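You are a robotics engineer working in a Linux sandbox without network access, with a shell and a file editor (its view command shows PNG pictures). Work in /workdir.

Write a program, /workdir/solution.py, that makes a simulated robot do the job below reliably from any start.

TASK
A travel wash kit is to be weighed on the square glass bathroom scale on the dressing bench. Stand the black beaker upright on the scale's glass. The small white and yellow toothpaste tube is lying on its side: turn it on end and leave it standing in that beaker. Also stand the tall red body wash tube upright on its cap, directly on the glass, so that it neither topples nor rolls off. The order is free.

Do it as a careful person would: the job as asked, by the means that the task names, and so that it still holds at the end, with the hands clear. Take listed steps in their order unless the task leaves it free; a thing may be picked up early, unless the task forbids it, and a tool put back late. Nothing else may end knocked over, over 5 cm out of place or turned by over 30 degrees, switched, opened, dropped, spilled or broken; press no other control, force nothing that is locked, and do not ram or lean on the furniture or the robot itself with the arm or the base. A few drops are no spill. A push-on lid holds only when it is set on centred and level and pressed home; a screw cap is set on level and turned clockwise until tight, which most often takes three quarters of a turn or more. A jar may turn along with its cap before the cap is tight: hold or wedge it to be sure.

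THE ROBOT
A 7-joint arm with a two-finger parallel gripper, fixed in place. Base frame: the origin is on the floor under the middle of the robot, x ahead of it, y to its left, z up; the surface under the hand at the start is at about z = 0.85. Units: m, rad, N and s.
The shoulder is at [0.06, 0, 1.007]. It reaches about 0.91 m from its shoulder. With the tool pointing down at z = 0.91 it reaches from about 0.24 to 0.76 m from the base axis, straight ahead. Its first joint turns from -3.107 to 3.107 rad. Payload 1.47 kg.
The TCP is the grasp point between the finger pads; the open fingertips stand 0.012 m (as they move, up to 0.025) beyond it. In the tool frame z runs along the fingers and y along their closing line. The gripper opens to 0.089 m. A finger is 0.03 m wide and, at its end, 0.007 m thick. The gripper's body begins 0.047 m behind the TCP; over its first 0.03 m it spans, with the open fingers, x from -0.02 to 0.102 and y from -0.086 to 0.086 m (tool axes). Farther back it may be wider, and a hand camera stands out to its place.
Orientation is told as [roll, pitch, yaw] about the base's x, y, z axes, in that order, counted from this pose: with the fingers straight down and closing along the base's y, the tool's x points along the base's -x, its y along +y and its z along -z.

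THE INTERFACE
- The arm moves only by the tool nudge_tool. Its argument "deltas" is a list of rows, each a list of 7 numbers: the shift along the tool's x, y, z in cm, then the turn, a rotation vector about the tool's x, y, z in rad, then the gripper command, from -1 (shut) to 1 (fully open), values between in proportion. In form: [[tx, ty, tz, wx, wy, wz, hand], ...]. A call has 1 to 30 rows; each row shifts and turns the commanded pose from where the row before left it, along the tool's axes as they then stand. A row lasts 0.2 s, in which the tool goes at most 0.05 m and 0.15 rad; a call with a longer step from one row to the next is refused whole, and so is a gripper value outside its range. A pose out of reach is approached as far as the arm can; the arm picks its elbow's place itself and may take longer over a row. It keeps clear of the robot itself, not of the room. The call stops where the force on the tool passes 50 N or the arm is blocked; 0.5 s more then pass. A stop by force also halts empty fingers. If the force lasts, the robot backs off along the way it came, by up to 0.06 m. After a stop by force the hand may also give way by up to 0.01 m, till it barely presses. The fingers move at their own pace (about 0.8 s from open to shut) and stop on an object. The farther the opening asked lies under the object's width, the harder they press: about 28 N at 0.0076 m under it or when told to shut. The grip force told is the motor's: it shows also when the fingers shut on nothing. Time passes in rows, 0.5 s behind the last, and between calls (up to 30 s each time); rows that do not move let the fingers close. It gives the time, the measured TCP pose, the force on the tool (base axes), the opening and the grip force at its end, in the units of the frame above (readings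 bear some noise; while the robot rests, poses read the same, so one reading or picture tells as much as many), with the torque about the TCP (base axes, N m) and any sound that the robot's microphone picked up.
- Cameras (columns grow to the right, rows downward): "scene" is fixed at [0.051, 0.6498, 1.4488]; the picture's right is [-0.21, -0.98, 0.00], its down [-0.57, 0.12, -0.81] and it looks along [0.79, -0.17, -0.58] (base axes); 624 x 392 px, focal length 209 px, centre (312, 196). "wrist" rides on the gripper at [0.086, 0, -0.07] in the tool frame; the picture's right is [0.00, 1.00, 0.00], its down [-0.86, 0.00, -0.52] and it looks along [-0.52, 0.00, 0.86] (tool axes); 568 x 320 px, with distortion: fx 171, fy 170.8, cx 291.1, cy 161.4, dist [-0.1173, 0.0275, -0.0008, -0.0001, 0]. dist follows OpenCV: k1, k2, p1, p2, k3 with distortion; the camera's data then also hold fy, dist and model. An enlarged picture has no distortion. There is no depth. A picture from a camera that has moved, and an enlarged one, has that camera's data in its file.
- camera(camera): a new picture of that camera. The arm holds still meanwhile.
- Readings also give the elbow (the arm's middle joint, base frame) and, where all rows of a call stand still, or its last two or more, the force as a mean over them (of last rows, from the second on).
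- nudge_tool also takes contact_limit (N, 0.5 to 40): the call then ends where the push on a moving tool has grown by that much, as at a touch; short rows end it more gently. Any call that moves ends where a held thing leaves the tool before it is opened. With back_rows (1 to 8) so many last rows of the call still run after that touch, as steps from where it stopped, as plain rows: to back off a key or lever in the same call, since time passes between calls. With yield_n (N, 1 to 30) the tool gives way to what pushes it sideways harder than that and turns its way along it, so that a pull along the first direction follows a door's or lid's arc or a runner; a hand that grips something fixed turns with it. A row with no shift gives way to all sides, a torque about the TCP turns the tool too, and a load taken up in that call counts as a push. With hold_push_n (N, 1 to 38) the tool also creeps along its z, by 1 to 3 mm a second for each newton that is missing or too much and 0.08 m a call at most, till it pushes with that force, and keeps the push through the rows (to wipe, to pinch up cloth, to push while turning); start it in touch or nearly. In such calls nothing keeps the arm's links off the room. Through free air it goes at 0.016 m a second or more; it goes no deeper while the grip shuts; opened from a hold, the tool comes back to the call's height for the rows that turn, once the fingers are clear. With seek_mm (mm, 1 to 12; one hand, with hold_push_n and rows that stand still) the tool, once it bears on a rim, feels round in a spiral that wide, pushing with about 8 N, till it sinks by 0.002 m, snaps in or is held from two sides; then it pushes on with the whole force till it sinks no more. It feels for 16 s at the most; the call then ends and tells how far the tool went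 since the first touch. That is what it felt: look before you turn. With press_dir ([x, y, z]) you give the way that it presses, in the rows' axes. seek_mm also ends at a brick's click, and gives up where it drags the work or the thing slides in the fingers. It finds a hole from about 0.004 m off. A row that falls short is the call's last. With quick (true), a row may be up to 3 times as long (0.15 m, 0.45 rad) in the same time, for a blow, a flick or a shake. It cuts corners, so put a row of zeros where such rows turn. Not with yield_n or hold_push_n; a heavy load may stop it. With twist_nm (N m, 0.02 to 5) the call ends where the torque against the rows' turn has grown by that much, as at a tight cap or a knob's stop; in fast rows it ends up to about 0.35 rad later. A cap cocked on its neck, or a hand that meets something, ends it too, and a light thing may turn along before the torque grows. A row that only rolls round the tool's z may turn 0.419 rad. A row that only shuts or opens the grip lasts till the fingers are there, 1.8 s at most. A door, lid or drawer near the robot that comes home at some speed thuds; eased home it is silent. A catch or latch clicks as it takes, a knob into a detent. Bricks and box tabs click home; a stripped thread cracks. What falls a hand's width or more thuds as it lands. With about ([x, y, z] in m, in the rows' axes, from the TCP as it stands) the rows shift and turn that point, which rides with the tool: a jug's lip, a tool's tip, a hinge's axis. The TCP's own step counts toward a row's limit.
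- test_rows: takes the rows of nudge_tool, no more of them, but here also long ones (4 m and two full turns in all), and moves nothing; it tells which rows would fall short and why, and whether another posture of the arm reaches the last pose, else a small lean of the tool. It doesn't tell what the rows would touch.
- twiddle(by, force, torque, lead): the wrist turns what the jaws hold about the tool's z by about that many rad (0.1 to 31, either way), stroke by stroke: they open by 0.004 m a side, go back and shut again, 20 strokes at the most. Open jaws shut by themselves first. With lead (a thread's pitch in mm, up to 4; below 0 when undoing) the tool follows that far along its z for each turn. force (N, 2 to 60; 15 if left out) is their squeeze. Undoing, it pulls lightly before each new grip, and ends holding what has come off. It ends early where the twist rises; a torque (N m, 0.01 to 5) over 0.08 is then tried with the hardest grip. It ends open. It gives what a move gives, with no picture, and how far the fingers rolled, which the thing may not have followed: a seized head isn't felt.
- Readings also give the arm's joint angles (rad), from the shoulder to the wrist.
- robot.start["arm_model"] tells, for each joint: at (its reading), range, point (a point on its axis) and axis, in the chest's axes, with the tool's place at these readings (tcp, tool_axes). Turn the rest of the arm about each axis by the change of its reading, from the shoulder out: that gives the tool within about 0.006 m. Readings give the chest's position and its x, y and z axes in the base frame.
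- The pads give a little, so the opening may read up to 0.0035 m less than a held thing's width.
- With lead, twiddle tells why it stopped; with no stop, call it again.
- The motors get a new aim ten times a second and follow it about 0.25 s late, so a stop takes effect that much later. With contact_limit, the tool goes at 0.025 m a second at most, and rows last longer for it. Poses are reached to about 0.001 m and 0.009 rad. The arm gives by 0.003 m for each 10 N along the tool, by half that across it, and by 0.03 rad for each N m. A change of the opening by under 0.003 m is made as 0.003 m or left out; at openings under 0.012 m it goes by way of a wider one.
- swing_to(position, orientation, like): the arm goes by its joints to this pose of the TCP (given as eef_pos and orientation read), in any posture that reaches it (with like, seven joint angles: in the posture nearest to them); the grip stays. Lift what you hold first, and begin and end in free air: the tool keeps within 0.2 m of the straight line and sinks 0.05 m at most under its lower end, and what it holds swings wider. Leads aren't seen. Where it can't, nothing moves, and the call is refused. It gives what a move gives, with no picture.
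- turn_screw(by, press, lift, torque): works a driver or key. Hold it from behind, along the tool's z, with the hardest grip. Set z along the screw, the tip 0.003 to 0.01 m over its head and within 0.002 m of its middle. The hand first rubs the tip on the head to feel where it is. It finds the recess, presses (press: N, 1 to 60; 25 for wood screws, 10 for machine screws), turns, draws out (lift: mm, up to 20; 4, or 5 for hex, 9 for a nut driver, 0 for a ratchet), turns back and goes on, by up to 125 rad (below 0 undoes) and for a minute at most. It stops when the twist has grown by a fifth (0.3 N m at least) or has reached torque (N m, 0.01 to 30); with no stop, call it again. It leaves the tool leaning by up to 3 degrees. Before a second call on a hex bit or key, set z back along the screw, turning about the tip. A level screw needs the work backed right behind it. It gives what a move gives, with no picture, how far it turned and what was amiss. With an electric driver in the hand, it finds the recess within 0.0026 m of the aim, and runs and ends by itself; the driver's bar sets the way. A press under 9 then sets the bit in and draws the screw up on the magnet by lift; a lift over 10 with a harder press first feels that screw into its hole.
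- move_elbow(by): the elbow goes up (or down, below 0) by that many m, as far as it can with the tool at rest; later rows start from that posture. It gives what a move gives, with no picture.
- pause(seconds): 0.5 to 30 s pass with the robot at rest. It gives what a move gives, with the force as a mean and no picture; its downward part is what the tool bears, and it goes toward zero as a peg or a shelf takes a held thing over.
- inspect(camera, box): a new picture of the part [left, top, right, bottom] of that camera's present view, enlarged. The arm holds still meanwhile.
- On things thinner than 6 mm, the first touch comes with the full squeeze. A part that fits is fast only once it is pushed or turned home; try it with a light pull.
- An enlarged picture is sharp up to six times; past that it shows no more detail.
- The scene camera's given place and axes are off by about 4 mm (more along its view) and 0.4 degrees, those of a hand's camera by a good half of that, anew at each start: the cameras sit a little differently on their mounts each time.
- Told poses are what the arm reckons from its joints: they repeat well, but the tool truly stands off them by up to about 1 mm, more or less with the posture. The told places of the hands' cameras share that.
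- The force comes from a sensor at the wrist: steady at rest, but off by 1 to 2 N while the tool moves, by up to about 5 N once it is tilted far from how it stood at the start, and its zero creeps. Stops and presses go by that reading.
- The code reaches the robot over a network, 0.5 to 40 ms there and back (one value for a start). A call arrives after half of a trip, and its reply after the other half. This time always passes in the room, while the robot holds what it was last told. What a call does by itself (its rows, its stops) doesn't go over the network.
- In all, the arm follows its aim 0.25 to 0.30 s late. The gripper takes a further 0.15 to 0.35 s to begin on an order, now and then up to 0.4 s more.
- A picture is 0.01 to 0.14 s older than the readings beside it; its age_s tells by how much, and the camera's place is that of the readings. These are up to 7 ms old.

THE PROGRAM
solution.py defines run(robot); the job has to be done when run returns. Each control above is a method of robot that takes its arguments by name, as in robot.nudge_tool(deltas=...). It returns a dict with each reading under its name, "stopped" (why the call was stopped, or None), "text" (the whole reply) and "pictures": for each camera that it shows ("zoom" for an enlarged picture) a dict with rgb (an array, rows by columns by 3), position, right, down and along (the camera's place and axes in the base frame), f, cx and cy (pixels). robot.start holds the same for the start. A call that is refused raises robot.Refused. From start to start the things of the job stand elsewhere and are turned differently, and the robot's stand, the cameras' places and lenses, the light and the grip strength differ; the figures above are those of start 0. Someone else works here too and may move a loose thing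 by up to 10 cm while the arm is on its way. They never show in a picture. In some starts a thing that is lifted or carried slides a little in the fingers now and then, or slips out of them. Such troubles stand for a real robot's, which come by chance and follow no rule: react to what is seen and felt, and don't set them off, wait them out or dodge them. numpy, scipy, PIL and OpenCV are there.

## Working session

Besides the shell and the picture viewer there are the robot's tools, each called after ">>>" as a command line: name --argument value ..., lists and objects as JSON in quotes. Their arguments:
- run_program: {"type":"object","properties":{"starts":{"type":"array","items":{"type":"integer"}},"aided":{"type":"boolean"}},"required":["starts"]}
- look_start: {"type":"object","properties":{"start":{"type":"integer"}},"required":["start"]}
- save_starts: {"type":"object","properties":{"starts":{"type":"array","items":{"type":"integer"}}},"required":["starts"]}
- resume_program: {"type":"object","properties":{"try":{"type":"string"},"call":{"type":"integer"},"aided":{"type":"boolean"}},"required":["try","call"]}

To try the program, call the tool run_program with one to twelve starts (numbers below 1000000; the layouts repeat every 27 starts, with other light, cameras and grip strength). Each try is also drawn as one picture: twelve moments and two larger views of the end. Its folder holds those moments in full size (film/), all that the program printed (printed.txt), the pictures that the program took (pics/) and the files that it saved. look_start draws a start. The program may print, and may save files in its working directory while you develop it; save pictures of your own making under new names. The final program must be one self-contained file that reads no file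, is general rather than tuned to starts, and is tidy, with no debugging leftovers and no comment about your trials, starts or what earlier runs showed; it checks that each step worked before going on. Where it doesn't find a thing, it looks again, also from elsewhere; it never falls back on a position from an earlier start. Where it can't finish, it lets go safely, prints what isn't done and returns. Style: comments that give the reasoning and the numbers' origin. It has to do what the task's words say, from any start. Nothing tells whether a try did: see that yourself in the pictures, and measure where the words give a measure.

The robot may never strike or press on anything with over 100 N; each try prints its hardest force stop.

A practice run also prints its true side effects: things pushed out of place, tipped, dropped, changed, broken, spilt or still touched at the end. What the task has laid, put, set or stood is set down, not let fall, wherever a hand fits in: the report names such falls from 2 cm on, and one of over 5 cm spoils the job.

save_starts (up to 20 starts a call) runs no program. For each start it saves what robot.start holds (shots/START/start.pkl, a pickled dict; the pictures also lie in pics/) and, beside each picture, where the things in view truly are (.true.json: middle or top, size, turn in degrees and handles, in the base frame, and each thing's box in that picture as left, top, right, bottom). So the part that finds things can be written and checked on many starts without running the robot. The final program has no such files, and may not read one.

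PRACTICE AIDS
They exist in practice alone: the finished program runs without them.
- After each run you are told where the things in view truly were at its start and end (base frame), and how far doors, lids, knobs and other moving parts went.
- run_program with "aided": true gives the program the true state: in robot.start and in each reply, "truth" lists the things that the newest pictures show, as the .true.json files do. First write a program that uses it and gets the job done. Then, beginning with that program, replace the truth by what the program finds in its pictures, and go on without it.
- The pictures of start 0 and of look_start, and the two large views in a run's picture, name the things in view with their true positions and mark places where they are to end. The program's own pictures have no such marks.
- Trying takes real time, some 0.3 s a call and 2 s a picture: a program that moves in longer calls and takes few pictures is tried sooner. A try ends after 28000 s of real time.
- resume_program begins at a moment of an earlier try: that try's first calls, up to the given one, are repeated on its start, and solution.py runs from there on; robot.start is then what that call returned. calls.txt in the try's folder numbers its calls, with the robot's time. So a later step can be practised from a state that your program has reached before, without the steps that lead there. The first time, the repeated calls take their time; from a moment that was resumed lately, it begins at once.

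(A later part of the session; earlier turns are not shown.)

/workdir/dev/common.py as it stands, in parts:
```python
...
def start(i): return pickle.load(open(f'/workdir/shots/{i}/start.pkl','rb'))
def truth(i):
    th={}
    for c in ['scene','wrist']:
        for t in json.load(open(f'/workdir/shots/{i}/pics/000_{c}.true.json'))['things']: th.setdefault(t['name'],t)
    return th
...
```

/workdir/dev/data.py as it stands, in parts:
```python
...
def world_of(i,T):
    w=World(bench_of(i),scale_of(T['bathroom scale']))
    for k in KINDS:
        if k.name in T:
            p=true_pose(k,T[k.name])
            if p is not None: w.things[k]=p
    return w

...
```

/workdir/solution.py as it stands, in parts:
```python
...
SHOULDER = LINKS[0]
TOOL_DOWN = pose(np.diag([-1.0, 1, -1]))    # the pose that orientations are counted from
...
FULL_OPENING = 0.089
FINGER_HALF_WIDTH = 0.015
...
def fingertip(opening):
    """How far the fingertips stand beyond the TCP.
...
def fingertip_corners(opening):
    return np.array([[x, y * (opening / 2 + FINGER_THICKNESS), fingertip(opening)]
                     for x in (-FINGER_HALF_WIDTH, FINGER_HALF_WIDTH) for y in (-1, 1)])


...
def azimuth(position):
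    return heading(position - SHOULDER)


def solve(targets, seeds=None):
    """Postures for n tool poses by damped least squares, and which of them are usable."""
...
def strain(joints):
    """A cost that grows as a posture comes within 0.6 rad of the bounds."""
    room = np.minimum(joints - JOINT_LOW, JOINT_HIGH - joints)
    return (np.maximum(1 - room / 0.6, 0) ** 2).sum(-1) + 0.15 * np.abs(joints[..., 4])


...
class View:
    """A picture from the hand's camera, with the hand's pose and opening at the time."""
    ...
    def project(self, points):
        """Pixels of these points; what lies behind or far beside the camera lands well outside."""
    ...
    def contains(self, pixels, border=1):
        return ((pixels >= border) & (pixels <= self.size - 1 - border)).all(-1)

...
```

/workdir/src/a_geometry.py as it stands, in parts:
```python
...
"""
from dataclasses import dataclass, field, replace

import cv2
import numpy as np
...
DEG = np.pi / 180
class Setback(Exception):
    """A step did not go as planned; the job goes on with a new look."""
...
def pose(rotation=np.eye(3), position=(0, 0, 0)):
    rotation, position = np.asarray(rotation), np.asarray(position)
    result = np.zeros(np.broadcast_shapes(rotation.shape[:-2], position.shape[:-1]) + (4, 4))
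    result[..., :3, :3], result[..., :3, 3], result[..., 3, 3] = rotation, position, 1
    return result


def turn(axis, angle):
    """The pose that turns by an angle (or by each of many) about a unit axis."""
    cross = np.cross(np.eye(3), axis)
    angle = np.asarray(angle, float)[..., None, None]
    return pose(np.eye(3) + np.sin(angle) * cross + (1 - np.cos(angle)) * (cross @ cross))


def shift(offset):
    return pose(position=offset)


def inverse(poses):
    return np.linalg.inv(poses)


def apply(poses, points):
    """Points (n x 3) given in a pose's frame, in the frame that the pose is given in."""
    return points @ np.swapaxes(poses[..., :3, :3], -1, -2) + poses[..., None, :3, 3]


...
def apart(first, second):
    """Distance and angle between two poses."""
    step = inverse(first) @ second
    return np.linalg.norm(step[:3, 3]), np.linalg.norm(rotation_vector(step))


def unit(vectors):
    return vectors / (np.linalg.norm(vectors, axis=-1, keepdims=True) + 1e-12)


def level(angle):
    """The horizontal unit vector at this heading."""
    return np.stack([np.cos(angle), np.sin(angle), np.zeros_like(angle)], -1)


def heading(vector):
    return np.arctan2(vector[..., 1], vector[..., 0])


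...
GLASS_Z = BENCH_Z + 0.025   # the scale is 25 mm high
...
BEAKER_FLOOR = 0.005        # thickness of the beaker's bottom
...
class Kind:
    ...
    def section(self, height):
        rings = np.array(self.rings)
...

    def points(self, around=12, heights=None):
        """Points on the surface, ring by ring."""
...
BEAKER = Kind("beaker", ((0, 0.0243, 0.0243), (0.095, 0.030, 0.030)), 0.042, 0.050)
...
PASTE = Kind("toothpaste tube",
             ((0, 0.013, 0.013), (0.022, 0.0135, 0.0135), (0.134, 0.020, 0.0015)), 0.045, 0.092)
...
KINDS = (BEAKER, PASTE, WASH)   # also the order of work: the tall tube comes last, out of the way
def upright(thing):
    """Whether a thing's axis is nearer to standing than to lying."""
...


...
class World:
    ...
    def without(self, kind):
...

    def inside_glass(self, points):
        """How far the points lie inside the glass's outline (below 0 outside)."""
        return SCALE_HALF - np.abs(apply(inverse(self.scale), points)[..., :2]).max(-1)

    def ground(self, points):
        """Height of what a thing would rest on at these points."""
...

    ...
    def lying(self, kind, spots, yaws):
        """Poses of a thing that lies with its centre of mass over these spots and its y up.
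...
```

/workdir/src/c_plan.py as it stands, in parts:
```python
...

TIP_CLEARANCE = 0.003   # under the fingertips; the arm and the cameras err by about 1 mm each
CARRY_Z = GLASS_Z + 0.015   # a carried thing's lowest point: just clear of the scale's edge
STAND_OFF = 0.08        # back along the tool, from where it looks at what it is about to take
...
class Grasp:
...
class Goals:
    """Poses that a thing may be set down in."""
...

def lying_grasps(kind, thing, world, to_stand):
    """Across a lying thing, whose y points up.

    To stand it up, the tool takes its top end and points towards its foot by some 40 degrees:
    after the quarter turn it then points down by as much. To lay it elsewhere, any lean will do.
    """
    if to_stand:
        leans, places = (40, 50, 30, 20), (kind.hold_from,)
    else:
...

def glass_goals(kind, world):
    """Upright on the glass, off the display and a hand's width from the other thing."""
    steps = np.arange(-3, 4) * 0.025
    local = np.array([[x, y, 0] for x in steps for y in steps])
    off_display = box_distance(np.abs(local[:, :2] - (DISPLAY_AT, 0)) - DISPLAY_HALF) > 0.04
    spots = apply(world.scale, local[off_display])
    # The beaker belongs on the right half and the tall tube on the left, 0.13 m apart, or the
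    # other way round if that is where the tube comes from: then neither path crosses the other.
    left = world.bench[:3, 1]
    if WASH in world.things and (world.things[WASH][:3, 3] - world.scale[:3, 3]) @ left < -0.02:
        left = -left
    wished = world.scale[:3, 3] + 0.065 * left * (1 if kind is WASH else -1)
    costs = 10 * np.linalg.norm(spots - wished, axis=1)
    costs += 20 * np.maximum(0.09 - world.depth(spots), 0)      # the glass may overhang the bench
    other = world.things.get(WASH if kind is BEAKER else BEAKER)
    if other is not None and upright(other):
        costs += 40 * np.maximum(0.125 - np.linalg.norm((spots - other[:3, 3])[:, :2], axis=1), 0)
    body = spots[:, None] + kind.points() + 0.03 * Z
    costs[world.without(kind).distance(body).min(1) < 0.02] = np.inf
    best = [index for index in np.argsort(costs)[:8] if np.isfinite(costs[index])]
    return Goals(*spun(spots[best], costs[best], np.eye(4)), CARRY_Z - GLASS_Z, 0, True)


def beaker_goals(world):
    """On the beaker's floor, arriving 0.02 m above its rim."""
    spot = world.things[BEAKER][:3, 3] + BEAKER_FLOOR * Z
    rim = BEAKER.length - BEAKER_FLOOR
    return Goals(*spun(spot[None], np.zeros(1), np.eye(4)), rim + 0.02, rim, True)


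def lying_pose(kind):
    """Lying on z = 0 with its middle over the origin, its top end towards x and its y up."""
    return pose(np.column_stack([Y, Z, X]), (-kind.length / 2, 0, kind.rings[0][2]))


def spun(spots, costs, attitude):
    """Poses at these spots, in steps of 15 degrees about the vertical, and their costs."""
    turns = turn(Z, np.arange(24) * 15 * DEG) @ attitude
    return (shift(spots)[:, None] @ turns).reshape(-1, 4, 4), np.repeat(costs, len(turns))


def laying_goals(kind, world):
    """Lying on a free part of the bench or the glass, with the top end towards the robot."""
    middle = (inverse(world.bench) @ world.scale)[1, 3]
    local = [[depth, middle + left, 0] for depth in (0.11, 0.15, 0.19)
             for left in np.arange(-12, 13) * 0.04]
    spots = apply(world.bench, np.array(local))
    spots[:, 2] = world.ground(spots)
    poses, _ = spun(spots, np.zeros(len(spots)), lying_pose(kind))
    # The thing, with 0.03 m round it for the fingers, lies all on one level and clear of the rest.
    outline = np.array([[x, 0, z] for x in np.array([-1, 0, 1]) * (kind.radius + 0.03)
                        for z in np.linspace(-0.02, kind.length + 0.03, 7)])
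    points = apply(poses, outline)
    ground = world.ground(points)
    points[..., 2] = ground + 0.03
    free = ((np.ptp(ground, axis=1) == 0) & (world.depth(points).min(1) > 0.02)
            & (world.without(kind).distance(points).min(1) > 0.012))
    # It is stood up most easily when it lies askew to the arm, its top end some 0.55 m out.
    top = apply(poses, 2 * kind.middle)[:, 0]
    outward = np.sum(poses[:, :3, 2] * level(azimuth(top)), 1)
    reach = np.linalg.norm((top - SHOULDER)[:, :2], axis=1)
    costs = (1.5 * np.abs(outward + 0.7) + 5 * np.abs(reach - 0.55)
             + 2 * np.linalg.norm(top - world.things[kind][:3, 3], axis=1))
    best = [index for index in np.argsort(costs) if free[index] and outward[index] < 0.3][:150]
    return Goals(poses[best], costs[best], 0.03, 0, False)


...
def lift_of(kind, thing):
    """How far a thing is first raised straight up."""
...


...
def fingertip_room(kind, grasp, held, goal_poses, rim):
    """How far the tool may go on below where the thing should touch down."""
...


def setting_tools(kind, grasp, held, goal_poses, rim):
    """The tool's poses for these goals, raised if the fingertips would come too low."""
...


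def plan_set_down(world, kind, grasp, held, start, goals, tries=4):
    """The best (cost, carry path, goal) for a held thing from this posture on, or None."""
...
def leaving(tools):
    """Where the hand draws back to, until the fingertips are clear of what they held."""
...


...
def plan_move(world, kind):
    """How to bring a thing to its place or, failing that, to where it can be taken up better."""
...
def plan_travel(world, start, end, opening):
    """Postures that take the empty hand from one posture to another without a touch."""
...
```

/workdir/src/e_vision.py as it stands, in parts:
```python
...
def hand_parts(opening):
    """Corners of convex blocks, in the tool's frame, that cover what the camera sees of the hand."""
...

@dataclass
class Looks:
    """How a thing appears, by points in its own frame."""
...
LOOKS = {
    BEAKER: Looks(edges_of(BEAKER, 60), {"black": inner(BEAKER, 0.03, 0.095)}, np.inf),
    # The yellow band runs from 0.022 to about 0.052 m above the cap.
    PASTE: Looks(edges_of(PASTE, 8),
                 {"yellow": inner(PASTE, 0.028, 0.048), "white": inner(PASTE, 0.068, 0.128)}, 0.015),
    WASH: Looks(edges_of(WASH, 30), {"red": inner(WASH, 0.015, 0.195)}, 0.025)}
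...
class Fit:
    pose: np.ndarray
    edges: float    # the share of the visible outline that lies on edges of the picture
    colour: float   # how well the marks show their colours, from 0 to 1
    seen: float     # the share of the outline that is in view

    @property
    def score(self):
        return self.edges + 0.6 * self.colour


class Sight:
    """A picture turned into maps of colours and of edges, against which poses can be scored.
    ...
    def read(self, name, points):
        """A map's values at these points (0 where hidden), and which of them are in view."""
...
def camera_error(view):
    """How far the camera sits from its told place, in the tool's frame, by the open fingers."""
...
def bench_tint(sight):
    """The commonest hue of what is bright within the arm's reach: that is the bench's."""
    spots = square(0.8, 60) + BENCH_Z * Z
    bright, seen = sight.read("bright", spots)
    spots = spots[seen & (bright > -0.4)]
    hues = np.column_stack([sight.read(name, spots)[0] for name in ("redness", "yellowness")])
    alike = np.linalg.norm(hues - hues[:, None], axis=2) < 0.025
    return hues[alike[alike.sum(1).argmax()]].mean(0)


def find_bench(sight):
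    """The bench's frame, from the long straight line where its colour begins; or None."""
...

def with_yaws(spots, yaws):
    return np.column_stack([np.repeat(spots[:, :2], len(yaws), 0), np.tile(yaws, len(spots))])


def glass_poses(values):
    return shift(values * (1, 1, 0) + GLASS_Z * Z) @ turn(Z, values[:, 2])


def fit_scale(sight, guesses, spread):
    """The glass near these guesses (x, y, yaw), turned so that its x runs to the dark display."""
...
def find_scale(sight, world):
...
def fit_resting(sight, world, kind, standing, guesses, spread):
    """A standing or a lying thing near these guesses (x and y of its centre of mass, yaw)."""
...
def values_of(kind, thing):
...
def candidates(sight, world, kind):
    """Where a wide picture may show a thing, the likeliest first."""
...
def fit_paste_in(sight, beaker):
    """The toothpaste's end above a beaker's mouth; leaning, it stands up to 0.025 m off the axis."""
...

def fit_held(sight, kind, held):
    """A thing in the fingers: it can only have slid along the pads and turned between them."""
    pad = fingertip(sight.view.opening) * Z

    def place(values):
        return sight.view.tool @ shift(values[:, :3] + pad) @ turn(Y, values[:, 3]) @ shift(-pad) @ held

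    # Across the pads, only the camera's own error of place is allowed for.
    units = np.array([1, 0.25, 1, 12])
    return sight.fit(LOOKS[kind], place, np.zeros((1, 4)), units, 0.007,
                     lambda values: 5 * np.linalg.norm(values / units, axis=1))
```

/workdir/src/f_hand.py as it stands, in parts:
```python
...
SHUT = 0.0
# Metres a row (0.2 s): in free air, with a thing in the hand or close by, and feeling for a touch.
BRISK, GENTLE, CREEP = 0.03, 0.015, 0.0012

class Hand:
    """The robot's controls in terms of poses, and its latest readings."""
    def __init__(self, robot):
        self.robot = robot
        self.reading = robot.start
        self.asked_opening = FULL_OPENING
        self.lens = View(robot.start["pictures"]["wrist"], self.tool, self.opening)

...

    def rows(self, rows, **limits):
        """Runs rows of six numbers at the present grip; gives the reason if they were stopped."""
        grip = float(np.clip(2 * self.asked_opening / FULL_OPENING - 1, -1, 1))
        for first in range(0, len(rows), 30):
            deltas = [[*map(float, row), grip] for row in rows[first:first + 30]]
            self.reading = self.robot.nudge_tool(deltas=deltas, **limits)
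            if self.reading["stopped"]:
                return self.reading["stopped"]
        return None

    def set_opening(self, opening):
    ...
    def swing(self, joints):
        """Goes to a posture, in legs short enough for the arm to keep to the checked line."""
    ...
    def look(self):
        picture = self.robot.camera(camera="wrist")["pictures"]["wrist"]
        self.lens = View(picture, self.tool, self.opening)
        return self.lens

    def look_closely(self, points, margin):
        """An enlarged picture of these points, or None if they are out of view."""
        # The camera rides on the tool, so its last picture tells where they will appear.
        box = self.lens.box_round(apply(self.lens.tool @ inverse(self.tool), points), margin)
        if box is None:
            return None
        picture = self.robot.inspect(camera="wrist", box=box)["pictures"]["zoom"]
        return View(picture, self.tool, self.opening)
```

```bash
cd /workdir && python - <<'E'
p='src/e_vision.py';s=open(p).read()
a=s.index('def fit_held(')
s=s[:a]+'''def fit_held(sight, kind, held):
    """A thing's pose in the fingers: it can only have slid along the pads and turned on them."""
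    tool, pad = sight.view.tool, fingertip(sight.view.opening) * Z

    def place(values):
        return tool @ shift(values[:, :3] + pad) @ turn(Y, values[:, 3]) @ shift(-pad) @ held

    def fit_with(guesses, price):
        return sight.fit(LOOKS[kind], place, guesses, units, 0.005,
                         lambda values: price * np.linalg.norm(values / units * (1, 0.2, 1, 1), axis=1))

    # Across the pads, only what is left of the camera's own error is allowed for.
    units = np.array([1, 0.2, 1, 12])
    downwards = np.append(-tool[2, :3] * (1, 0, 1), 0)
    unmoved, moved = fit_with(np.zeros((1, 4)), 80), fit_with(np.arange(0, 0.03, 0.004)[:, None] * downwards, 3)
    # One picture tells the pose within some 3 mm and 4 degrees, which is worse than the grasp
    # did, so it counts only where it explains the picture clearly better.
    if moved.edges < 0.5 or moved.score < unmoved.score + 0.12:
        return held
    result = inverse(tool) @ moved.pose
    result[1, 3] = held[1, 3]
    return result


class Eyes:
    """Takes the pictures and keeps the world up to date with them."""

    def __init__(self, hand, world):
        self.hand, self.world = hand, world
        self.tint = None
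        self.load = []      # a held thing's points in the tool's frame
        hand.camera_error = camera_error(hand.lens)

    def sight(self, view, load=True):
        return Sight(view, self.tint, hand_parts(view.opening) + (self.load if load else []))

    def close_up(self, kind, thing, margin, load=True):
        return self.sight(self.hand.look_closely(apply(thing, kind.points()), margin), load)

    def search(self, wanted):
        """Looks for these things (and "scale") from where the hand is; gives those it found."""
        world, view, found = self.world, self.hand.look(), set()
        if world.bench is None:
            self.tint = (0, 0)
            self.tint = bench_tint(self.sight(view))
            world.bench = find_bench(self.sight(view))
            if world.bench is None:
                return found
        sight = self.sight(view)
        if "scale" in wanted:
            fit = find_scale(sight, world)
            if fit.edges > 0.7 and fit.colour > 0.75 and fit.seen > 0.65:
                world.scale = fit.pose
                found.add("scale")
        for kind in KINDS:
            if kind in wanted and world.scale is not None:
                thing = self.in_beaker(sight) if kind is PASTE else None
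                if thing is None:
                    thing = self.find(sight, kind)
                if thing is not None:
                    world.things[kind] = thing
                    found.add(kind)
        return found

    def find(self, sight, kind):
        """A thing's pose, if a close-up bears out one of the wide picture's candidates."""
        # In a wide picture, clutter reaches an edge share of 0.6 and the real things 0.6 to 0.9.
        likely = [fit for fit in candidates(sight, self.world, kind) if fit.edges > 0.45 and fit.colour > 0.3]
        for _ in range(2):
            if not likely:
                break
            close = self.close_up(kind, likely[0].pose, 0.025)
            inside = [close.view.contains(close.view.project(apply(fit.pose, kind.middle)))[0] for fit in likely]
            fits = [self.refit(close, kind, fit.pose) for fit, there in zip(likely, inside) if there]
            likely = [fit for fit, there in zip(likely[1:], inside[1:]) if not there]
            best = max(fits, key=lambda fit: fit.score, default=None)
            if best is not None and best.edges > 0.64 and best.colour > 0.4 and best.seen > 0.7:
                # Seen at a slant, a standing thing can look like a lying one farther away.
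                rival = [fit.score for fit in fits if upright(fit.pose) != upright(best.pose)]
                return best.pose if max(rival, default=0) < best.score - 0.06 else None
        return None

    def in_beaker(self, sight):
        """The toothpaste's pose if it is seen standing in the beaker."""
        beaker = self.world.things.get(BEAKER)
        if beaker is None or not upright(beaker) or not sight.read("bright", apply(beaker, 2 * BEAKER.middle))[1]:
            return None
        close = self.close_up(PASTE, beaker, 0.03)
        # An empty beaker gives 0.5 at the most for both, a filled one 0.7 or more.
        fit = fit_paste_in(close, beaker)
        return fit.pose if fit.edges > 0.6 and fit.colour > 0.55 else None

    def refit(self, sight, kind, thing):
        return fit_resting(sight, self.world, kind, upright(thing), values_of(kind, thing), 0.006)

    def recheck(self, kind):
        """A thing's pose from a new close-up, or None if it isn't about where it was."""
        thing = self.world.things[kind]
        fit = self.refit(self.close_up(kind, thing, 0.02), kind, thing)
        moved = np.linalg.norm(apply(fit.pose, kind.centre) - apply(thing, kind.centre))
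        return fit.pose if fit.edges > 0.5 and fit.colour > 0.25 and moved < 0.025 else None

    def scale_unmoved(self):
        scale = self.world.scale
        fit = fit_scale(self.sight(self.hand.look()), [[*scale[:2, 3], heading(scale[:3, 0])]], 0.005)
        return fit.edges > 0.4 and np.linalg.norm((fit.pose - scale)[:2, 3]) < 0.02

    def in_hand(self, kind, held):
        """A held thing's pose in the tool's frame, given where it was."""
        held = fit_held(self.close_up(kind, self.hand.tool @ held, 0.025, load=False), kind, held)
        self.load = [apply(held, kind.points())]
        return held


'''
s=s.replace('''    spots = spots[seen & (bright > -0.4)]
''','''    spots = spots[seen & (bright > min(-0.4, np.median(bright[seen])))]
''')
open(p,'w').write(s)

p='src/f_hand.py';s=open(p).read()
s=s.replace('''        self.lens = View(robot.start''','''        self.camera_error = np.zeros(3)
        self.lens = View(robot.start''')
s=s.replace("self.lens = View(picture, self.tool, self.opening)","self.lens = View(picture, self.tool, self.opening, self.camera_error)")
s=s.replace('''"""An enlarged picture of these points, or None if they are out of view."""''','''"""An enlarged picture of these points; the whole picture if they are out of view."""''')
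s=s.replace('''        if box is None:
            return None
''','''        if box is None:
            return self.look()
''')
s=s.replace("        return View(picture, self.tool, self.opening)","        return View(picture, self.tool, self.opening, self.camera_error)")
open(p,'w').write(s)

p='src/c_plan.py';s=open(p).read()
s=s.replace('''TIP_CLEARANCE = 0.003   # under the fingertips; the arm and the cameras err by about 1 mm each
CARRY_Z = GLASS_Z + 0.015   # a carried thing's lowest point: just clear of the scale's edge''','''TIP_CLEARANCE = 0.001   # under the fingertips: what the arm may be off by
CARRY_Z = GLASS_Z + 0.02    # a carried thing's lowest point: clear of the scale even after a slide''')
a=s.index('def lying_grasps(');b=s.index('def glass_goals(')
s=s[:a]+'''def overlap(kind, tool, width):
    """How far inside the pads' outline a thing is touched, on the worse of its two sides."""
    heights = np.linspace(0, kind.length, 100)
    halves = np.column_stack(kind.section(heights))
    outermost = halves * unit(halves * tool[:2, 1])
    depths = []
    for side in (-1, 1):
        x, _, z = apply(inverse(tool), np.column_stack([side * outermost, heights])).T
        depths.append(np.minimum(fingertip(width) - z, FINGER_HALF_WIDTH - np.abs(x)).max())
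    return min(depths)


def lying_grasps(kind, thing, world, to_stand):
    """Across a lying thing, whose y points up.

    To stand it up, the tool takes its top end and points towards its foot by some 35 degrees:
    after the quarter turn it then points down by as much. To lay it elsewhere, any lean will do.
    """
    if to_stand:
        leans, places = (35, 45, 25, 15), (kind.hold_from,)
    else:
        leans, places = (0, 15, -15, 30, -30, 45, -45), kind.balance + np.array([-0.015, -0.035, 0.01, 0.035])
    grasps = []
    for lowest in places:
        width = 2 * kind.section(lowest + 0.03)[0]
        gap = min(width + 0.024, FULL_OPENING)
        for camera_side, lean, roll in product((-1, 1), np.array(leans) * DEG, np.array([0, 1, -1, 2, -2]) * 8 * DEG):
            tool = turn(Z, roll) @ turn(X, lean) @ pose(np.column_stack([camera_side * Z, -camera_side * X, -Y]))
            out = turn(Z, roll)[:3, 1]
            shut = apply(tool, fingertip_corners(width))
            # The fingertips reach 0.02 m past the axis, or as far as the ground allows.
            tool = shift((lowest - shut[:, 2].min()) * Z - ((shut @ out).min() + 0.02) * out) @ tool
            corners = apply(thing @ tool, np.vstack([fingertip_corners(w) for w in (width, gap)]))
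            short = max((world.ground(corners) + TIP_CLEARANCE - corners[:, 2]).max(), 0)
            tool = shift(short / (thing[2, :3] @ out) * out) @ tool
            inside = overlap(kind, tool, width)
            if inside > 0.0012:
                cost = abs(lean - 35 * DEG) if to_stand else abs(lean) + 20 * abs(lowest - places[0])
                grasps.append(Grasp(tool, width, gap, cost + 4 * abs(roll) + 100 * max(0.008 - inside, 0)))
    return grasps


'''+s[b:]
a=s.index('def lying_pose(');b=s.index('def spun(')
s=s[:a]+s[b:]
a=s.index('def spun(');b=s.index('    # The thing, with 0.03 m round it')
s=s[:a]+'''def spun(spots, costs):
    """Upright poses at these spots, in steps of 15 degrees about the vertical, and their costs."""
    turns = turn(Z, np.arange(24) * 15 * DEG)
    return (shift(spots)[:, None] @ turns).reshape(-1, 4, 4), np.repeat(costs, len(turns))


def with_yaws(spots, yaws):
    """Rows of (x, y, yaw) for each of these spots with each of these yaws."""
    return np.column_stack([np.repeat(spots[:, :2], len(yaws), 0), np.tile(yaws, len(spots))])


def laying_goals(kind, world):
    """Lying on a free part of the bench or the glass, with the top end towards the robot."""
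    middle = (inverse(world.bench) @ world.scale)[1, 3]
    local = [[depth, middle + left, 0] for depth in (0.11, 0.15, 0.19)
             for left in np.arange(-12, 13) * 0.04]
    values = with_yaws(apply(world.bench, np.array(local)), np.arange(24) * 15 * DEG)
    poses = world.lying(kind, values, values[:, 2])
'''+s[b:]
s=s.replace("spun(spots[best], costs[best], np.eye(4))","spun(spots[best], costs[best])").replace("spun(spot[None], np.zeros(1), np.eye(4)), rim + 0.02, rim, True)","spun(spot[None], np.zeros(1)), rim + 0.02, rim + 0.001, True)")
s=s.replace("return Goals(poses[best], costs[best], 0.03, 0, False)","return Goals(poses[best], costs[best], 0.025, 0, False)")
open(p,'w').write(s)
p='src/e_vision.py';s=open(p).read()
a=s.index('def with_yaws(');b=s.index('def glass_poses(')
s=s[:a]+s[b:]
open(p,'w').write(s)
p='src/a_geometry.py';s=open(p).read()
s=s.replace("from dataclasses import dataclass, field, replace\n","from dataclasses import dataclass, field, replace\nfrom itertools import product\n")
open(p,'w').write(s)
E
cat > src/g_job.py <<'E'
# --------------------------------------------------------------------------------------------
# The job
# --------------------------------------------------------------------------------------------

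SETBACKS = 7        # for each thing, before it is given up
TOUCH = 4.0         # N; the force reading wanders by up to 2 N while the tool moves


def lookout(direction, reach=0.45, height=1.27):
    """A posture from which the camera sees the working space over some 90 degrees."""
    position = SHOULDER * (1, 1, 0) + reach * level(direction) + height * Z
    tool = shift(position) @ turn(Z, direction + np.pi) @ turn(Y, 15 * DEG) @ TOOL_DOWN
    return solve(tool[None])[0][0]


class Job:
    def __init__(self, robot):
        self.hand = Hand(robot)
        self.world = World()
        self.eyes = Eyes(self.hand, self.world)
        self.setbacks = dict.fromkeys(KINDS, 0)
        self.trail = []     # the tool's poses since it took hold of a thing

    def travel(self, joints):
        for stop in plan_travel(self.world, self.hand.joints, joints, self.hand.opening)[1:]:
            self.hand.swing(stop)

    def glide(self, target, pace):
        stopped = self.hand.glide([target], pace)
        if stopped:
            raise Setback(f"the hand was stopped: {stopped}")

    # ---- looking ----

    def lookouts(self):
        """Postures to look from, the most useful first; it goes by what has been seen meanwhile."""
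        world = self.world
        for direction in (0.4, 1.0, -0.2, 1.6, -0.8):
            if world.scale is None:
                yield lookout(direction)
        if world.scale is None:
            return
        # Along the bench from the scale. After a setback it begins elsewhere, for another view.
        offsets = np.roll([0, 0.25, -0.25, 0.5, -0.5], -(sum(self.setbacks.values()) % 3))
        for reach, height in ((0.45, 1.27), (0.36, 1.36)):
            for offset in offsets:
                yield lookout(azimuth(world.scale[:3, 3] + offset * world.bench[:3, 1]), reach, height)

    def survey(self):
        """Looks from one place after another until the scale and the three things are found."""
        self.hand.set_opening(FULL_OPENING)
        missing = {"scale", *KINDS}
        for joints in self.lookouts():
            try:
                self.travel(joints)
            except Setback as setback:
                print(f"Passing over a lookout: {setback}.")
                continue
            missing -= self.eyes.search(missing)
            if not missing:
                break
        for kind in missing:
            self.world.things.pop(kind, None)

    def is_done(self, kind):
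        thing = self.world.things.get(kind)
        if thing is None or not upright(thing):
            return False
        if kind is PASTE:
            return self.is_done(BEAKER) and self.world.beaker_is_filled()
        # The whole foot is on the glass, with 0.01 m to spare.
        return self.world.inside_glass(thing[None, :3, 3])[0] > kind.rings[0][1] + 0.01

    # ---- moving one thing ----

    def close_in(self, kind):
        """Brings the open fingers round a thing, following it if it has been moved."""
        for _ in range(3):
            plan = plan_move(self.world, kind)
            self.hand.set_opening(plan.grasp.gap)
            self.travel(plan.start)
            thing = self.eyes.recheck(kind)
            if thing is not None:
                near = is_near(kind, thing, self.world.things[kind], 0.015)
                self.world.things[kind] = thing
                if not near:
                    continue
                tool = thing @ plan.grasp.tool
                self.glide(tool @ shift(-STAND_OFF * Z), GENTLE)
                stopped = self.hand.glide([tool], CAREFUL, contact_limit=TOUCH + 2)
                between = None if stopped else self.eyes.recheck(kind)
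                if between is not None and is_near(kind, between, thing, 0.01):
                    return plan
                self.glide(tool @ shift(-STAND_OFF * Z), GENTLE)
            print(f"The {kind.name} is not where it was; looking again.")
            if not self.eyes.search({kind}):
                break
        raise Setback(f"could not get the fingers round the {kind.name}")

    def carry(self, kind, path, pace, **limits):
        """Moves with a thing held; tells whether it touched, where a contact limit is given."""
        stopped = self.hand.glide(path, pace, **limits)
        reached = np.argmin([apart(tool, self.hand.tool)[0] for tool in path]) if stopped else len(path)
        self.trail += list(path[:reached])
        if not self.hand.is_holding:
            raise Setback(f"the {kind.name} has slipped out of the fingers")
        if stopped and not limits:
            raise Setback(f"the hand was stopped with the {kind.name}: {stopped}")
        return bool(stopped)

    def bring(self, kind, plan, lift):
        """Takes a gripped thing to one of its goals until it rests there; gives that goal."""
        grasp, goals, world = plan.grasp, plan.goals, self.world
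        self.carry(kind, [shift(lift * Z) @ self.hand.tool], CAREFUL)
        held = self.eyes.in_hand(kind, inverse(grasp.tool))
        option = plan_set_down(world, kind, grasp, held, self.hand.joints, goals, tries=12)
        if option is None:
            raise Setback(f"no clear way on with the {kind.name}")
        _, path, goal = option
        self.carry(kind, path[1:], GENTLE)
        held = self.eyes.in_hand(kind, held)
        if goals.final and kind is PASTE:
            beaker = self.eyes.recheck(BEAKER)
            if beaker is None:
                raise Setback("the beaker is not where it was")
            goal = pose(goal[:3, :3], beaker[:3, 3] + BEAKER_FLOOR * Z)
        elif goals.final and not self.eyes.scale_unmoved():
            raise Setback("the scale is not where it was")
        tool = setting_tools(kind, grasp, held, goal, goals.rim)
        self.carry(kind, [shift(goals.hover * Z) @ tool], CAREFUL)
        # Down until it touches: 0.01 m beyond where it should, unless the fingertips are then
        # as low as they may go.
        beyond = np.clip(fingertip_room(kind, grasp, held, goal, goals.rim), 0, 0.01)
        touched = (self.carry(kind, [shift(0.007 * Z) @ tool], CAREFUL, contact_limit=TOUCH)
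                   or self.carry(kind, [shift(-beyond * Z) @ tool], CREEP, contact_limit=TOUCH))
        if self.hand.tool[2, 3] > tool[2, 3] + 0.03 or (beyond == 0.01 and not touched):
            raise Setback(f"the {kind.name} did not come to rest where it should")
        return goal

    def put_back(self):
        """Takes a held thing back the way it came and lowers it until it rests."""
        grip, *way = self.trail
        if way and not self.hand.glide(way[::-1], GENTLE) and self.hand.is_holding:
            self.hand.glide([grip], CAREFUL, contact_limit=TOUCH)
        elif way and self.hand.is_holding:
            self.hand.glide([shift(-0.2 * Z) @ self.hand.tool], CAREFUL, contact_limit=TOUCH)

    def move(self, kind):
        plan = self.close_in(kind)
        thing = self.world.things.pop(kind)
        self.trail = [self.hand.tool]
        try:
            self.hand.set_opening(SHUT)
            if not self.hand.is_holding:
                raise Setback(f"the fingers shut beside the {kind.name}")
            thing = self.bring(kind, plan, lift_of(kind, thing))
        except Setback:
            if self.hand.is_holding:
                self.put_back()
            raise
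        finally:
            # What has slipped out may stand right under the fingers: they rise before they open.
            if not self.hand.is_holding:
                self.hand.glide([shift(0.05 * Z) @ self.hand.tool], GENTLE)
            self.hand.set_opening(plan.grasp.gap)
            self.hand.glide([leaving(self.hand.tool)], GENTLE)
            self.world.things[kind], self.eyes.load = thing, []

    # ---- the whole ----

    def next_kind(self):
        """The first thing still to do; after two setbacks the others get their turn before it."""
        ready = [kind for kind in KINDS
                 if kind in self.world.things and not self.is_done(kind) and self.setbacks[kind] < SETBACKS
                 and (kind is not PASTE or self.is_done(BEAKER))]
        return min(ready, key=lambda kind: self.setbacks[kind] // 3, default=None)

    def run(self):
        self.survey()
        for _ in range(len(KINDS) * SETBACKS):
            kind = self.next_kind()
            if kind is None:
                break
            try:
                self.move(kind)
            except Setback as setback:
                print(f"Setback: {setback}.")
                self.setbacks[kind] += 1
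            self.survey()
        for kind in KINDS:
            place = "in the beaker on the scale" if kind is PASTE else "on the scale's glass"
            if self.is_done(kind):
                print(f"Done: the {kind.name} stands {place}.")
            else:
                reason = "" if kind in self.world.things else "; it was not found"
                print(f"NOT done: the {kind.name} does not stand {place}{reason}.")


def run(robot):
    Job(robot).run()
E
python - <<'E'
p='/workdir/src/f_hand.py';s=open(p).read()
s=s.replace('''# Metres a row (0.2 s): in free air, with a thing in the hand or close by, and feeling for a touch.
BRISK, GENTLE, CREEP = 0.03, 0.015, 0.0012''','''# Metres a row (0.2 s): on the way, close to things, and feeling for a touch.
GENTLE, CAREFUL, CREEP = 0.015, 0.005, 0.0012''')
s=s.replace('''    def rows(self''','''    @property
    def is_holding(self):
        """Told to shut, the fingers stay apart; the thinnest hold, on the body wash, is 0.008 m."""
        return self.asked_opening == SHUT and self.opening > 0.005

    def rows(self''')
open(p,'w').write(s)
p='/workdir/src/a_geometry.py';s=open(p).read()
s=s.replace('''@dataclass
class World:''','''def is_near(kind, first, second, distance):
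    """Whether two poses of a thing differ by less than a distance and 10 degrees."""
    moved = np.linalg.norm(apply(first, kind.centre) - apply(second, kind.centre))
    axis = 2 if kind is BEAKER else 0       # the beaker is round
    return moved < distance and abs(first[:3, axis] @ second[:3, axis]) > np.cos(10 * DEG)


@dataclass
class World:''')
s=s.replace('''    def inside_glass(self''','''    def beaker_is_filled(self):
        beaker, paste = self.things.get(BEAKER), self.things.get(PASTE)
        return (beaker is not None and paste is not None and upright(beaker) and upright(paste)
                and np.linalg.norm((paste - beaker)[:2, 3]) < BEAKER.radius)

    def inside_glass(self''')
open(p,'w').write(s)
E
cat > dev/logger.py <<'E'


# ---- development only ----
import pickle as _pk, time as _time, traceback as _tb
_run=run
class _Log:
    def __init__(s,r):
        s.r=r;s.start=r.start;s.Refused=r.Refused;s.log=[];s.tag='start';s.n=0;s.notes=[]
        s.note('start',{},r.start)
    def note(s,name,kw,rep):
        d={k:v for k,v in rep.items() if k not in('pictures','truth')}
        d['pictures']={c:{k:(cv2.imencode('.png',v)[1] if k=='rgb' else v) for k,v in p.items()} for c,p in rep.get('pictures',{}).items() if name!='nudge_tool'}
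        d['truth']={t['name']:t for t in rep.get('truth',[]) or []}
        s.log.append((name,s.tag,kw,d))
        for line in rep.get('text','').split('\n'):
            if any(w in line for w in('leant','sound','heard','short','stopped')) and 'as much as was asked' not in line: print('  [%d] %s'%(s.n,line[:90]))
    def __getattr__(s,name):
        def call(**kw):
            s.n+=1
            rep=getattr(s.r,name)(**kw);s.note(name,kw,rep);return rep
        return call
def _wrap(cls,name,L):
    f=getattr(cls,name)
    def g(self,*a,**k):
        old=L.tag;kind=[x for x in a if isinstance(x,Kind)]
        if cls is Eyes: L.tag=name+(' '+kind[0].name if kind else '')
        try: r=f(self,*a,**k)
        finally: tag=L.tag;L.tag=old
        if name=='fit': L.notes.append((L.n,'fit',tag,(r.pose,r.edges,r.colour,r.seen)))
        elif name in('find','in_beaker','recheck','in_hand','scale_unmoved'): L.notes.append((L.n,name,tag,r))
        elif name=='search': L.notes.append((L.n,name,tag,(self.world.bench,self.world.scale,sorted(getattr(x,'name',x) for x in r))))
        return r
    setattr(cls,name,g)
def run(robot):
    np.set_printoptions(precision=3,suppress=True,linewidth=160)
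    L=_Log(robot);t0=_time.time()
    for n in('search','find','in_beaker','recheck','in_hand','scale_unmoved'): _wrap(Eyes,n,L)
    _wrap(Sight,'fit',L)
    try: globals().get('_special',_run)(L)
    except Exception: print(_tb.format_exc()[-600:])
    _pk.dump(L.log,open('log.pkl','wb'));_pk.dump(L.notes,open('notes.pkl','wb'))
    print('real %.0fs'%(_time.time()-t0))
E
cat > dev/build.py <<'E'
import sys,os
os.chdir('/workdir')
mode=sys.argv[1]
rd=lambda p:open(p).read()
parts=[rd(f'src/{n}.py') for n in['a_geometry','b_arm','c_plan','d_view','e_vision','f_hand','g_job']]
if mode!='final': parts.append(rd('dev/logger.py'))
if mode not in('dev','final'): parts.append(rd(f'dev/{mode}.py'))
open('solution.py','w').write(''.join(parts))
compile(''.join(parts),'solution.py','exec')
E
cat > dev/touch.py <<'E'
def _special(robot):
    j=Job(robot);j.survey();h=j.hand;w=j.world
    l0=(inverse(w.bench)@w.scale)[1,3]
    cands=apply(w.bench,np.array([[.12,l0+l,0] for l in(.25,-.25,.3,-.3,.35,-.35)]))
    spot=max(cands,key=lambda c:min(np.linalg.norm((t[:3,3]-c)[:2]) for t in w.things.values()))
    for op,lean in((.037,0),(.037,41),(.089,0),(.063,41)):
        R=turn(Z,azimuth(spot)+np.pi)@turn(Y,lean*DEG)@TOOL_DOWN
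        low=apply(R,fingertip_corners(op))[:,2].min()
        T=shift(spot-low*Z)@R
        h.set_opening(op);j.travel(solve((shift(.06*Z)@T)[None])[0][0])
        h.glide([shift(.004*Z)@T],CAREFUL);out=[];f0=None
        for k in range(14):
            h.reading=robot.pause(seconds=.6);f=h.reading['wrist_force'][2];f0=f if f0 is None else f0
            out.append('%.1f:%.1f'%(1000*(apply(h.tool,fingertip_corners(h.opening))[:,2].min()-.85),f-f0))
            if abs(f-f0)>5: break
            h.rows([[*(-.1*h.tool[2,:3]),0,0,0]])
        print(op,h.opening,lean,*out)
        h.glide([shift(.06*Z)@T],GENTLE)
E
python dev/build.py touch
cat > dev/plan_test.py <<'E'
from data import *
import time
for i in (map(int,sys.argv[1:]) if sys.argv[1:] else range(27)):
    w=world_of(i,truth(i));out=f'{i}';t0=time.time()
    todo=list(KINDS)
    for step in range(6):
        if not todo:break
        k=todo[0]
        if k is PASTE and step==1:
            g=values_of(k,w.things[k]);w.things[k]=w.lying(k,g,g[:,2])[0]
        try: p=plan_move(w,k)
        except Setback as e: out+=f' | {e}';todo.pop(0);continue
        tool=w.things[k]@p.grasp.tool
        q,_=solve((shift(lift_of(k,w.things[k])*Z)@tool)[None],p.start[None])
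        c,path,goal=plan_set_down(w.without(k),k,p.grasp,inverse(p.grasp.tool),q[0],p.goals)
        out+=f' | {k.name[:4]}{"" if p.goals.final else " RELAY"} lean {np.degrees(np.arccos(-tool[2,2])):.0f} g{p.grasp.cost:.1f} s{strain(q[0]):.1f} c{c:.1f}'
        if k is PASTE: out+=' ov%.1f'%(1000*overlap(k,p.grasp.tool,p.grasp.width))
        w.things[k]=goal
        if p.goals.final: todo.pop(0)
    print(out,'%.0fs'%(time.time()-t0),flush=True)
E
cd dev; python plan_test.py
```

```text
0 | beak lean 0 g0.0 s0.0 c0.2 | toot lean 21 g0.9 s0.1 c0.6 ov2.0 | body lean 0 g0.0 s0.0 c0.9 1s
1 | beak lean 0 g0.0 s0.0 c0.3 | toot lean 41 g0.6 s0.1 c0.6 ov1.9 | body lean 0 g0.0 s0.0 c0.8 1s
2 | beak lean 0 g0.0 s0.0 c0.3 | toot lean 41 g0.6 s0.1 c0.6 ov1.9 | body lean 0 g0.0 s0.0 c0.9 1s
3 | beak lean 0 g0.0 s0.0 c0.2 | toot lean 21 g0.9 s0.2 c0.6 ov2.0 | body lean 0 g0.0 s0.0 c0.8 1s
4 | beak lean 0 g0.0 s0.0 c0.3 | toot RELAY lean 24 g0.5 s0.1 c1.6 ov8.2 | toot lean 41 g0.6 s0.1 c0.6 ov1.9 | body lean 0 g0.0 s0.0 c0.8 2s
5 | beak lean 0 g0.0 s0.1 c0.3 | toot RELAY lean 6 g0.0 s0.0 c0.7 ov8.7 | toot lean 41 g0.6 s0.2 c0.6 ov1.9 | body lean 0 g0.0 s0.0 c0.8 2s
6 | beak lean 0 g0.0 s0.0 c0.3 | toot RELAY lean 6 g0.0 s0.1 c0.7 ov8.7 | toot lean 41 g0.6 s0.3 c0.6 ov1.9 | body lean 0 g0.0 s0.0 c0.8 2s
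7 | beak lean 0 g0.0 s0.0 c0.2 | toot lean 41 g0.6 s0.2 c0.6 ov1.9 | body lean 0 g0.0 s0.0 c0.8 1s
8 | beak lean 0 g0.0 s0.0 c0.2 | toot lean 21 g0.9 s0.1 c0.6 ov2.0 | body lean 24 g0.4 s0.0 c0.4 1s
9 | beak lean 0 g0.0 s0.0 c0.2 | toot lean 21 g0.9 s0.2 c0.6 ov2.0 | body lean 0 g0.0 s0.0 c0.9 1s
10 | beak lean 12 g0.2 s0.1 c0.4 | toot RELAY lean 24 g0.5 s0.6 c2.0 ov8.2 | toot lean 41 g0.6 s0.1 c0.6 ov1.9 | body lean 0 g0.0 s0.0 c0.3 2s
11 | beak lean 12 g0.2 s0.1 c0.5 | toot RELAY lean 9 g0.3 s0.0 c1.0 ov9.4 | toot lean 41 g0.6 s0.1 c0.6 ov1.9 | body lean 0 g0.0 s0.0 c0.9 2s
12 | beak lean 0 g0.0 s0.0 c0.6 | toot lean 41 g0.6 s0.1 c0.6 ov1.9 | body lean 0 g0.0 s0.0 c0.8 1s
13 | beak lean 0 g0.0 s0.0 c0.5 | toot lean 21 g0.9 s0.3 c0.5 ov2.0 | body lean 0 g0.0 s0.1 c0.4 1s
14 | beak lean 24 g0.4 s0.1 c0.6 | toot RELAY lean 6 g0.0 s0.2 c0.7 ov8.7 | toot lean 21 g0.9 s0.2 c0.6 ov2.0 | body lean 0 g0.0 s0.0 c0.9 2s
15 | beak lean 12 g0.2 s0.1 c0.4 | toot lean 21 g0.9 s0.2 c0.6 ov2.0 | body lean 12 g0.2 s0.0 c0.9 1s
16 | beak lean 0 g0.0 s0.0 c0.3 | toot lean 31 g0.8 s0.1 c0.6 ov1.9 | body lean 0 g0.0 s0.0 c0.9 1s
17 | beak lean 24 g0.4 s0.1 c0.9 | toot lean 21 g0.9 s0.3 c0.6 ov2.0 | body lean 0 g0.0 s0.0 c0.8 1s
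18 | beak lean 0 g0.0 s0.0 c0.2 | toot lean 21 g0.9 s0.1 c0.6 ov2.0 | body lean 0 g0.0 s0.0 c0.1 1s
19 | beak lean 0 g0.0 s0.0 c0.3 | toot RELAY lean 9 g0.3 s0.4 c1.1 ov9.4 | toot lean 41 g0.6 s0.2 c0.6 ov1.9 | body lean 0 g0.0 s0.0 c0.8 2s
20 | beak lean 36 g0.6 s0.4 c0.9 | toot lean 21 g0.9 s0.2 c0.6 ov2.0 | body lean 0 g0.0 s0.0 c0.9 1s
21 | beak lean 0 g0.0 s0.0 c0.3 | toot RELAY lean 9 g0.3 s0.0 c0.6 ov9.4 | toot lean 41 g0.6 s0.4 c0.6 ov1.9 | body lean 0 g0.0 s0.0 c0.9 2s
22 | beak lean 0 g0.0 s0.0 c0.2 | toot lean 41 g0.6 s0.2 c0.6 ov1.9 | body lean 0 g0.0 s0.0 c0.8 2s
23 | beak lean 0 g0.0 s0.1 c0.3 | toot RELAY lean 6 g0.0 s0.0 c1.1 ov8.7 | toot lean 41 g0.6 s0.4 c0.7 ov1.9 | body lean 12 g0.2 s0.0 c0.9 2s
24 | beak lean 12 g0.2 s0.0 c0.7 | toot lean 21 g0.9 s0.0 c1.0 ov2.0 | body lean 12 g0.2 s0.1 c0.9 1s
25 | beak lean 12 g0.2 s0.0 c0.3 | toot RELAY lean 25 g1.3 s0.2 c2.1 ov5.9 | toot lean 31 g0.8 s0.1 c0.6 ov1.9 | body lean 0 g0.0 s0.0 c0.9 3s
26 | beak lean 0 g0.0 s0.0 c0.2 | toot lean 21 g0.9 s1.0 c0.8 ov2.0 | body lean 0 g0.0 s0.0 c0.9 2s
```

>>> run_program --starts '[27]' --aided true

```text
start 27: the program ran to its end; ended at 91 s after 78 calls; force stops 0; side effects: none; picture: runs/006_start27/film.png
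truly, at the start (base frame, m): beaker middle [0.622, -0.038, 0.898], turned -165.0 degrees; bathroom scale middle [0.456, 0.173, 0.862], turned -135.0 degrees; toothpaste tube middle [0.809, -0.131, 0.864], turned -26.0 degrees; body wash tube middle [0.211, 0.518, 0.952], turned 62.0 degrees; brooch middle [0.498, 0.368, 0.858], turned -135.0 degrees; bangle middle [0.464, 0.434, 0.86], turned -135.0 degrees; trinket dish middle [0.484, 0.414, 0.857], turned -45.0 degrees; signet ring middle [0.53, 0.396, 0.858], turned -135.0 degrees; soaking beaker middle [0.41, 0.516, 0.893], turned -135.0 degrees; cleaning tablet middle [0.315, 0.52, 0.853], turned -135.0 degrees; comb middle [0.626, 0.251, 0.852], turned -47.0 degrees; cleaning tablet middle [0.298, 0.548, 0.853], turned -135.0 degrees; body wash flip cap middle [0.211, 0.518, 0.853], turned to -0.0 degrees (shut 0.0, open 130.0); toothbrush middle [0.668, 0.287, 0.857], turned -40.0 degrees; cleaning tablet middle [0.269, 0.565, 0.853], turned -135.0 degrees; mouth guard middle [0.354, 0.591, 0.855], turned -75.0 degrees
truly, at the end (base frame, m): beaker middle [0.622, -0.038, 0.898], turned -165.0 degrees; bathroom scale middle [0.456, 0.173, 0.862], turned -135.0 degrees; toothpaste tube middle [0.809, -0.131, 0.864], turned -26.0 degrees; body wash tube middle [0.211, 0.518, 0.952], turned 62.0 degrees; body wash flip cap middle [0.211, 0.518, 0.853], turned to -0.0 degrees (shut 0.0, open 130.0); cleaning tablet middle [0.315, 0.52, 0.853], turned -135.0 degrees; cleaning tablet middle [0.298, 0.548, 0.853], turned -135.0 degrees; bangle middle [0.464, 0.434, 0.86], turned -135.0 degrees; soaking beaker middle [0.41, 0.516, 0.893], turned -135.0 degrees; cleaning tablet middle [0.269, 0.565, 0.853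], turned -135.0 degrees; trinket dish middle [0.484, 0.414, 0.857], turned -45.0 degrees; brooch middle [0.498, 0.368, 0.858], turned -135.0 degrees; make-up drawer middle [0.372, 0.416, 0.706], slid to 0.0 (shut 0.0, open 0.38); mouth guard middle [0.354, 0.591, 0.855], turned -75.0 degrees; signet ring middle [0.53, 0.396, 0.858], turned -135.0 degrees; small heated roller middle [0.283, 0.629, 0.88], turned -135.0 degrees
truly, parts that move: body wash flip cap turns from 0 (shut) to 130 (open) degrees: -0 at the start, -0 to -0 on the way, -0 at the end; ultrasonic cleaner start button slides from 0 (shut) to 3 (open) mm: -0 at the start, -0 to -0 on the way, -0 at the end; make-up drawer slides from 0 (shut) to 380 (open) mm: 0 at the start, 0 to 0 on the way, 0 at the end
0.037 0.0368 0 4.8:0.0 3.7:0.1 2.8:-0.1 1.5:-0.1 0.7:-0.1 0.4:2.0 0.5:4.9 0.4:7.1
0.037 0.0368 41 4.5:0.0 3.6:0.2 2.5:0.1 1.4:0.2 0.5:0.1 0.4:2.7 0.4:4.9 0.4:6.9
0.089 0.0892 0 3.8:0.0 2.6:0.0 1.7:0.0 0.6:0.1 0.4:2.8 0.5:4.6 0.6:6.8
0.063 0.0631 41 4.5:0.0 3.7:-0.2 2.6:-0.1 1.6:0.0 0.6:0.0 0.4:2.3 0.4:5.3
real 84s
```

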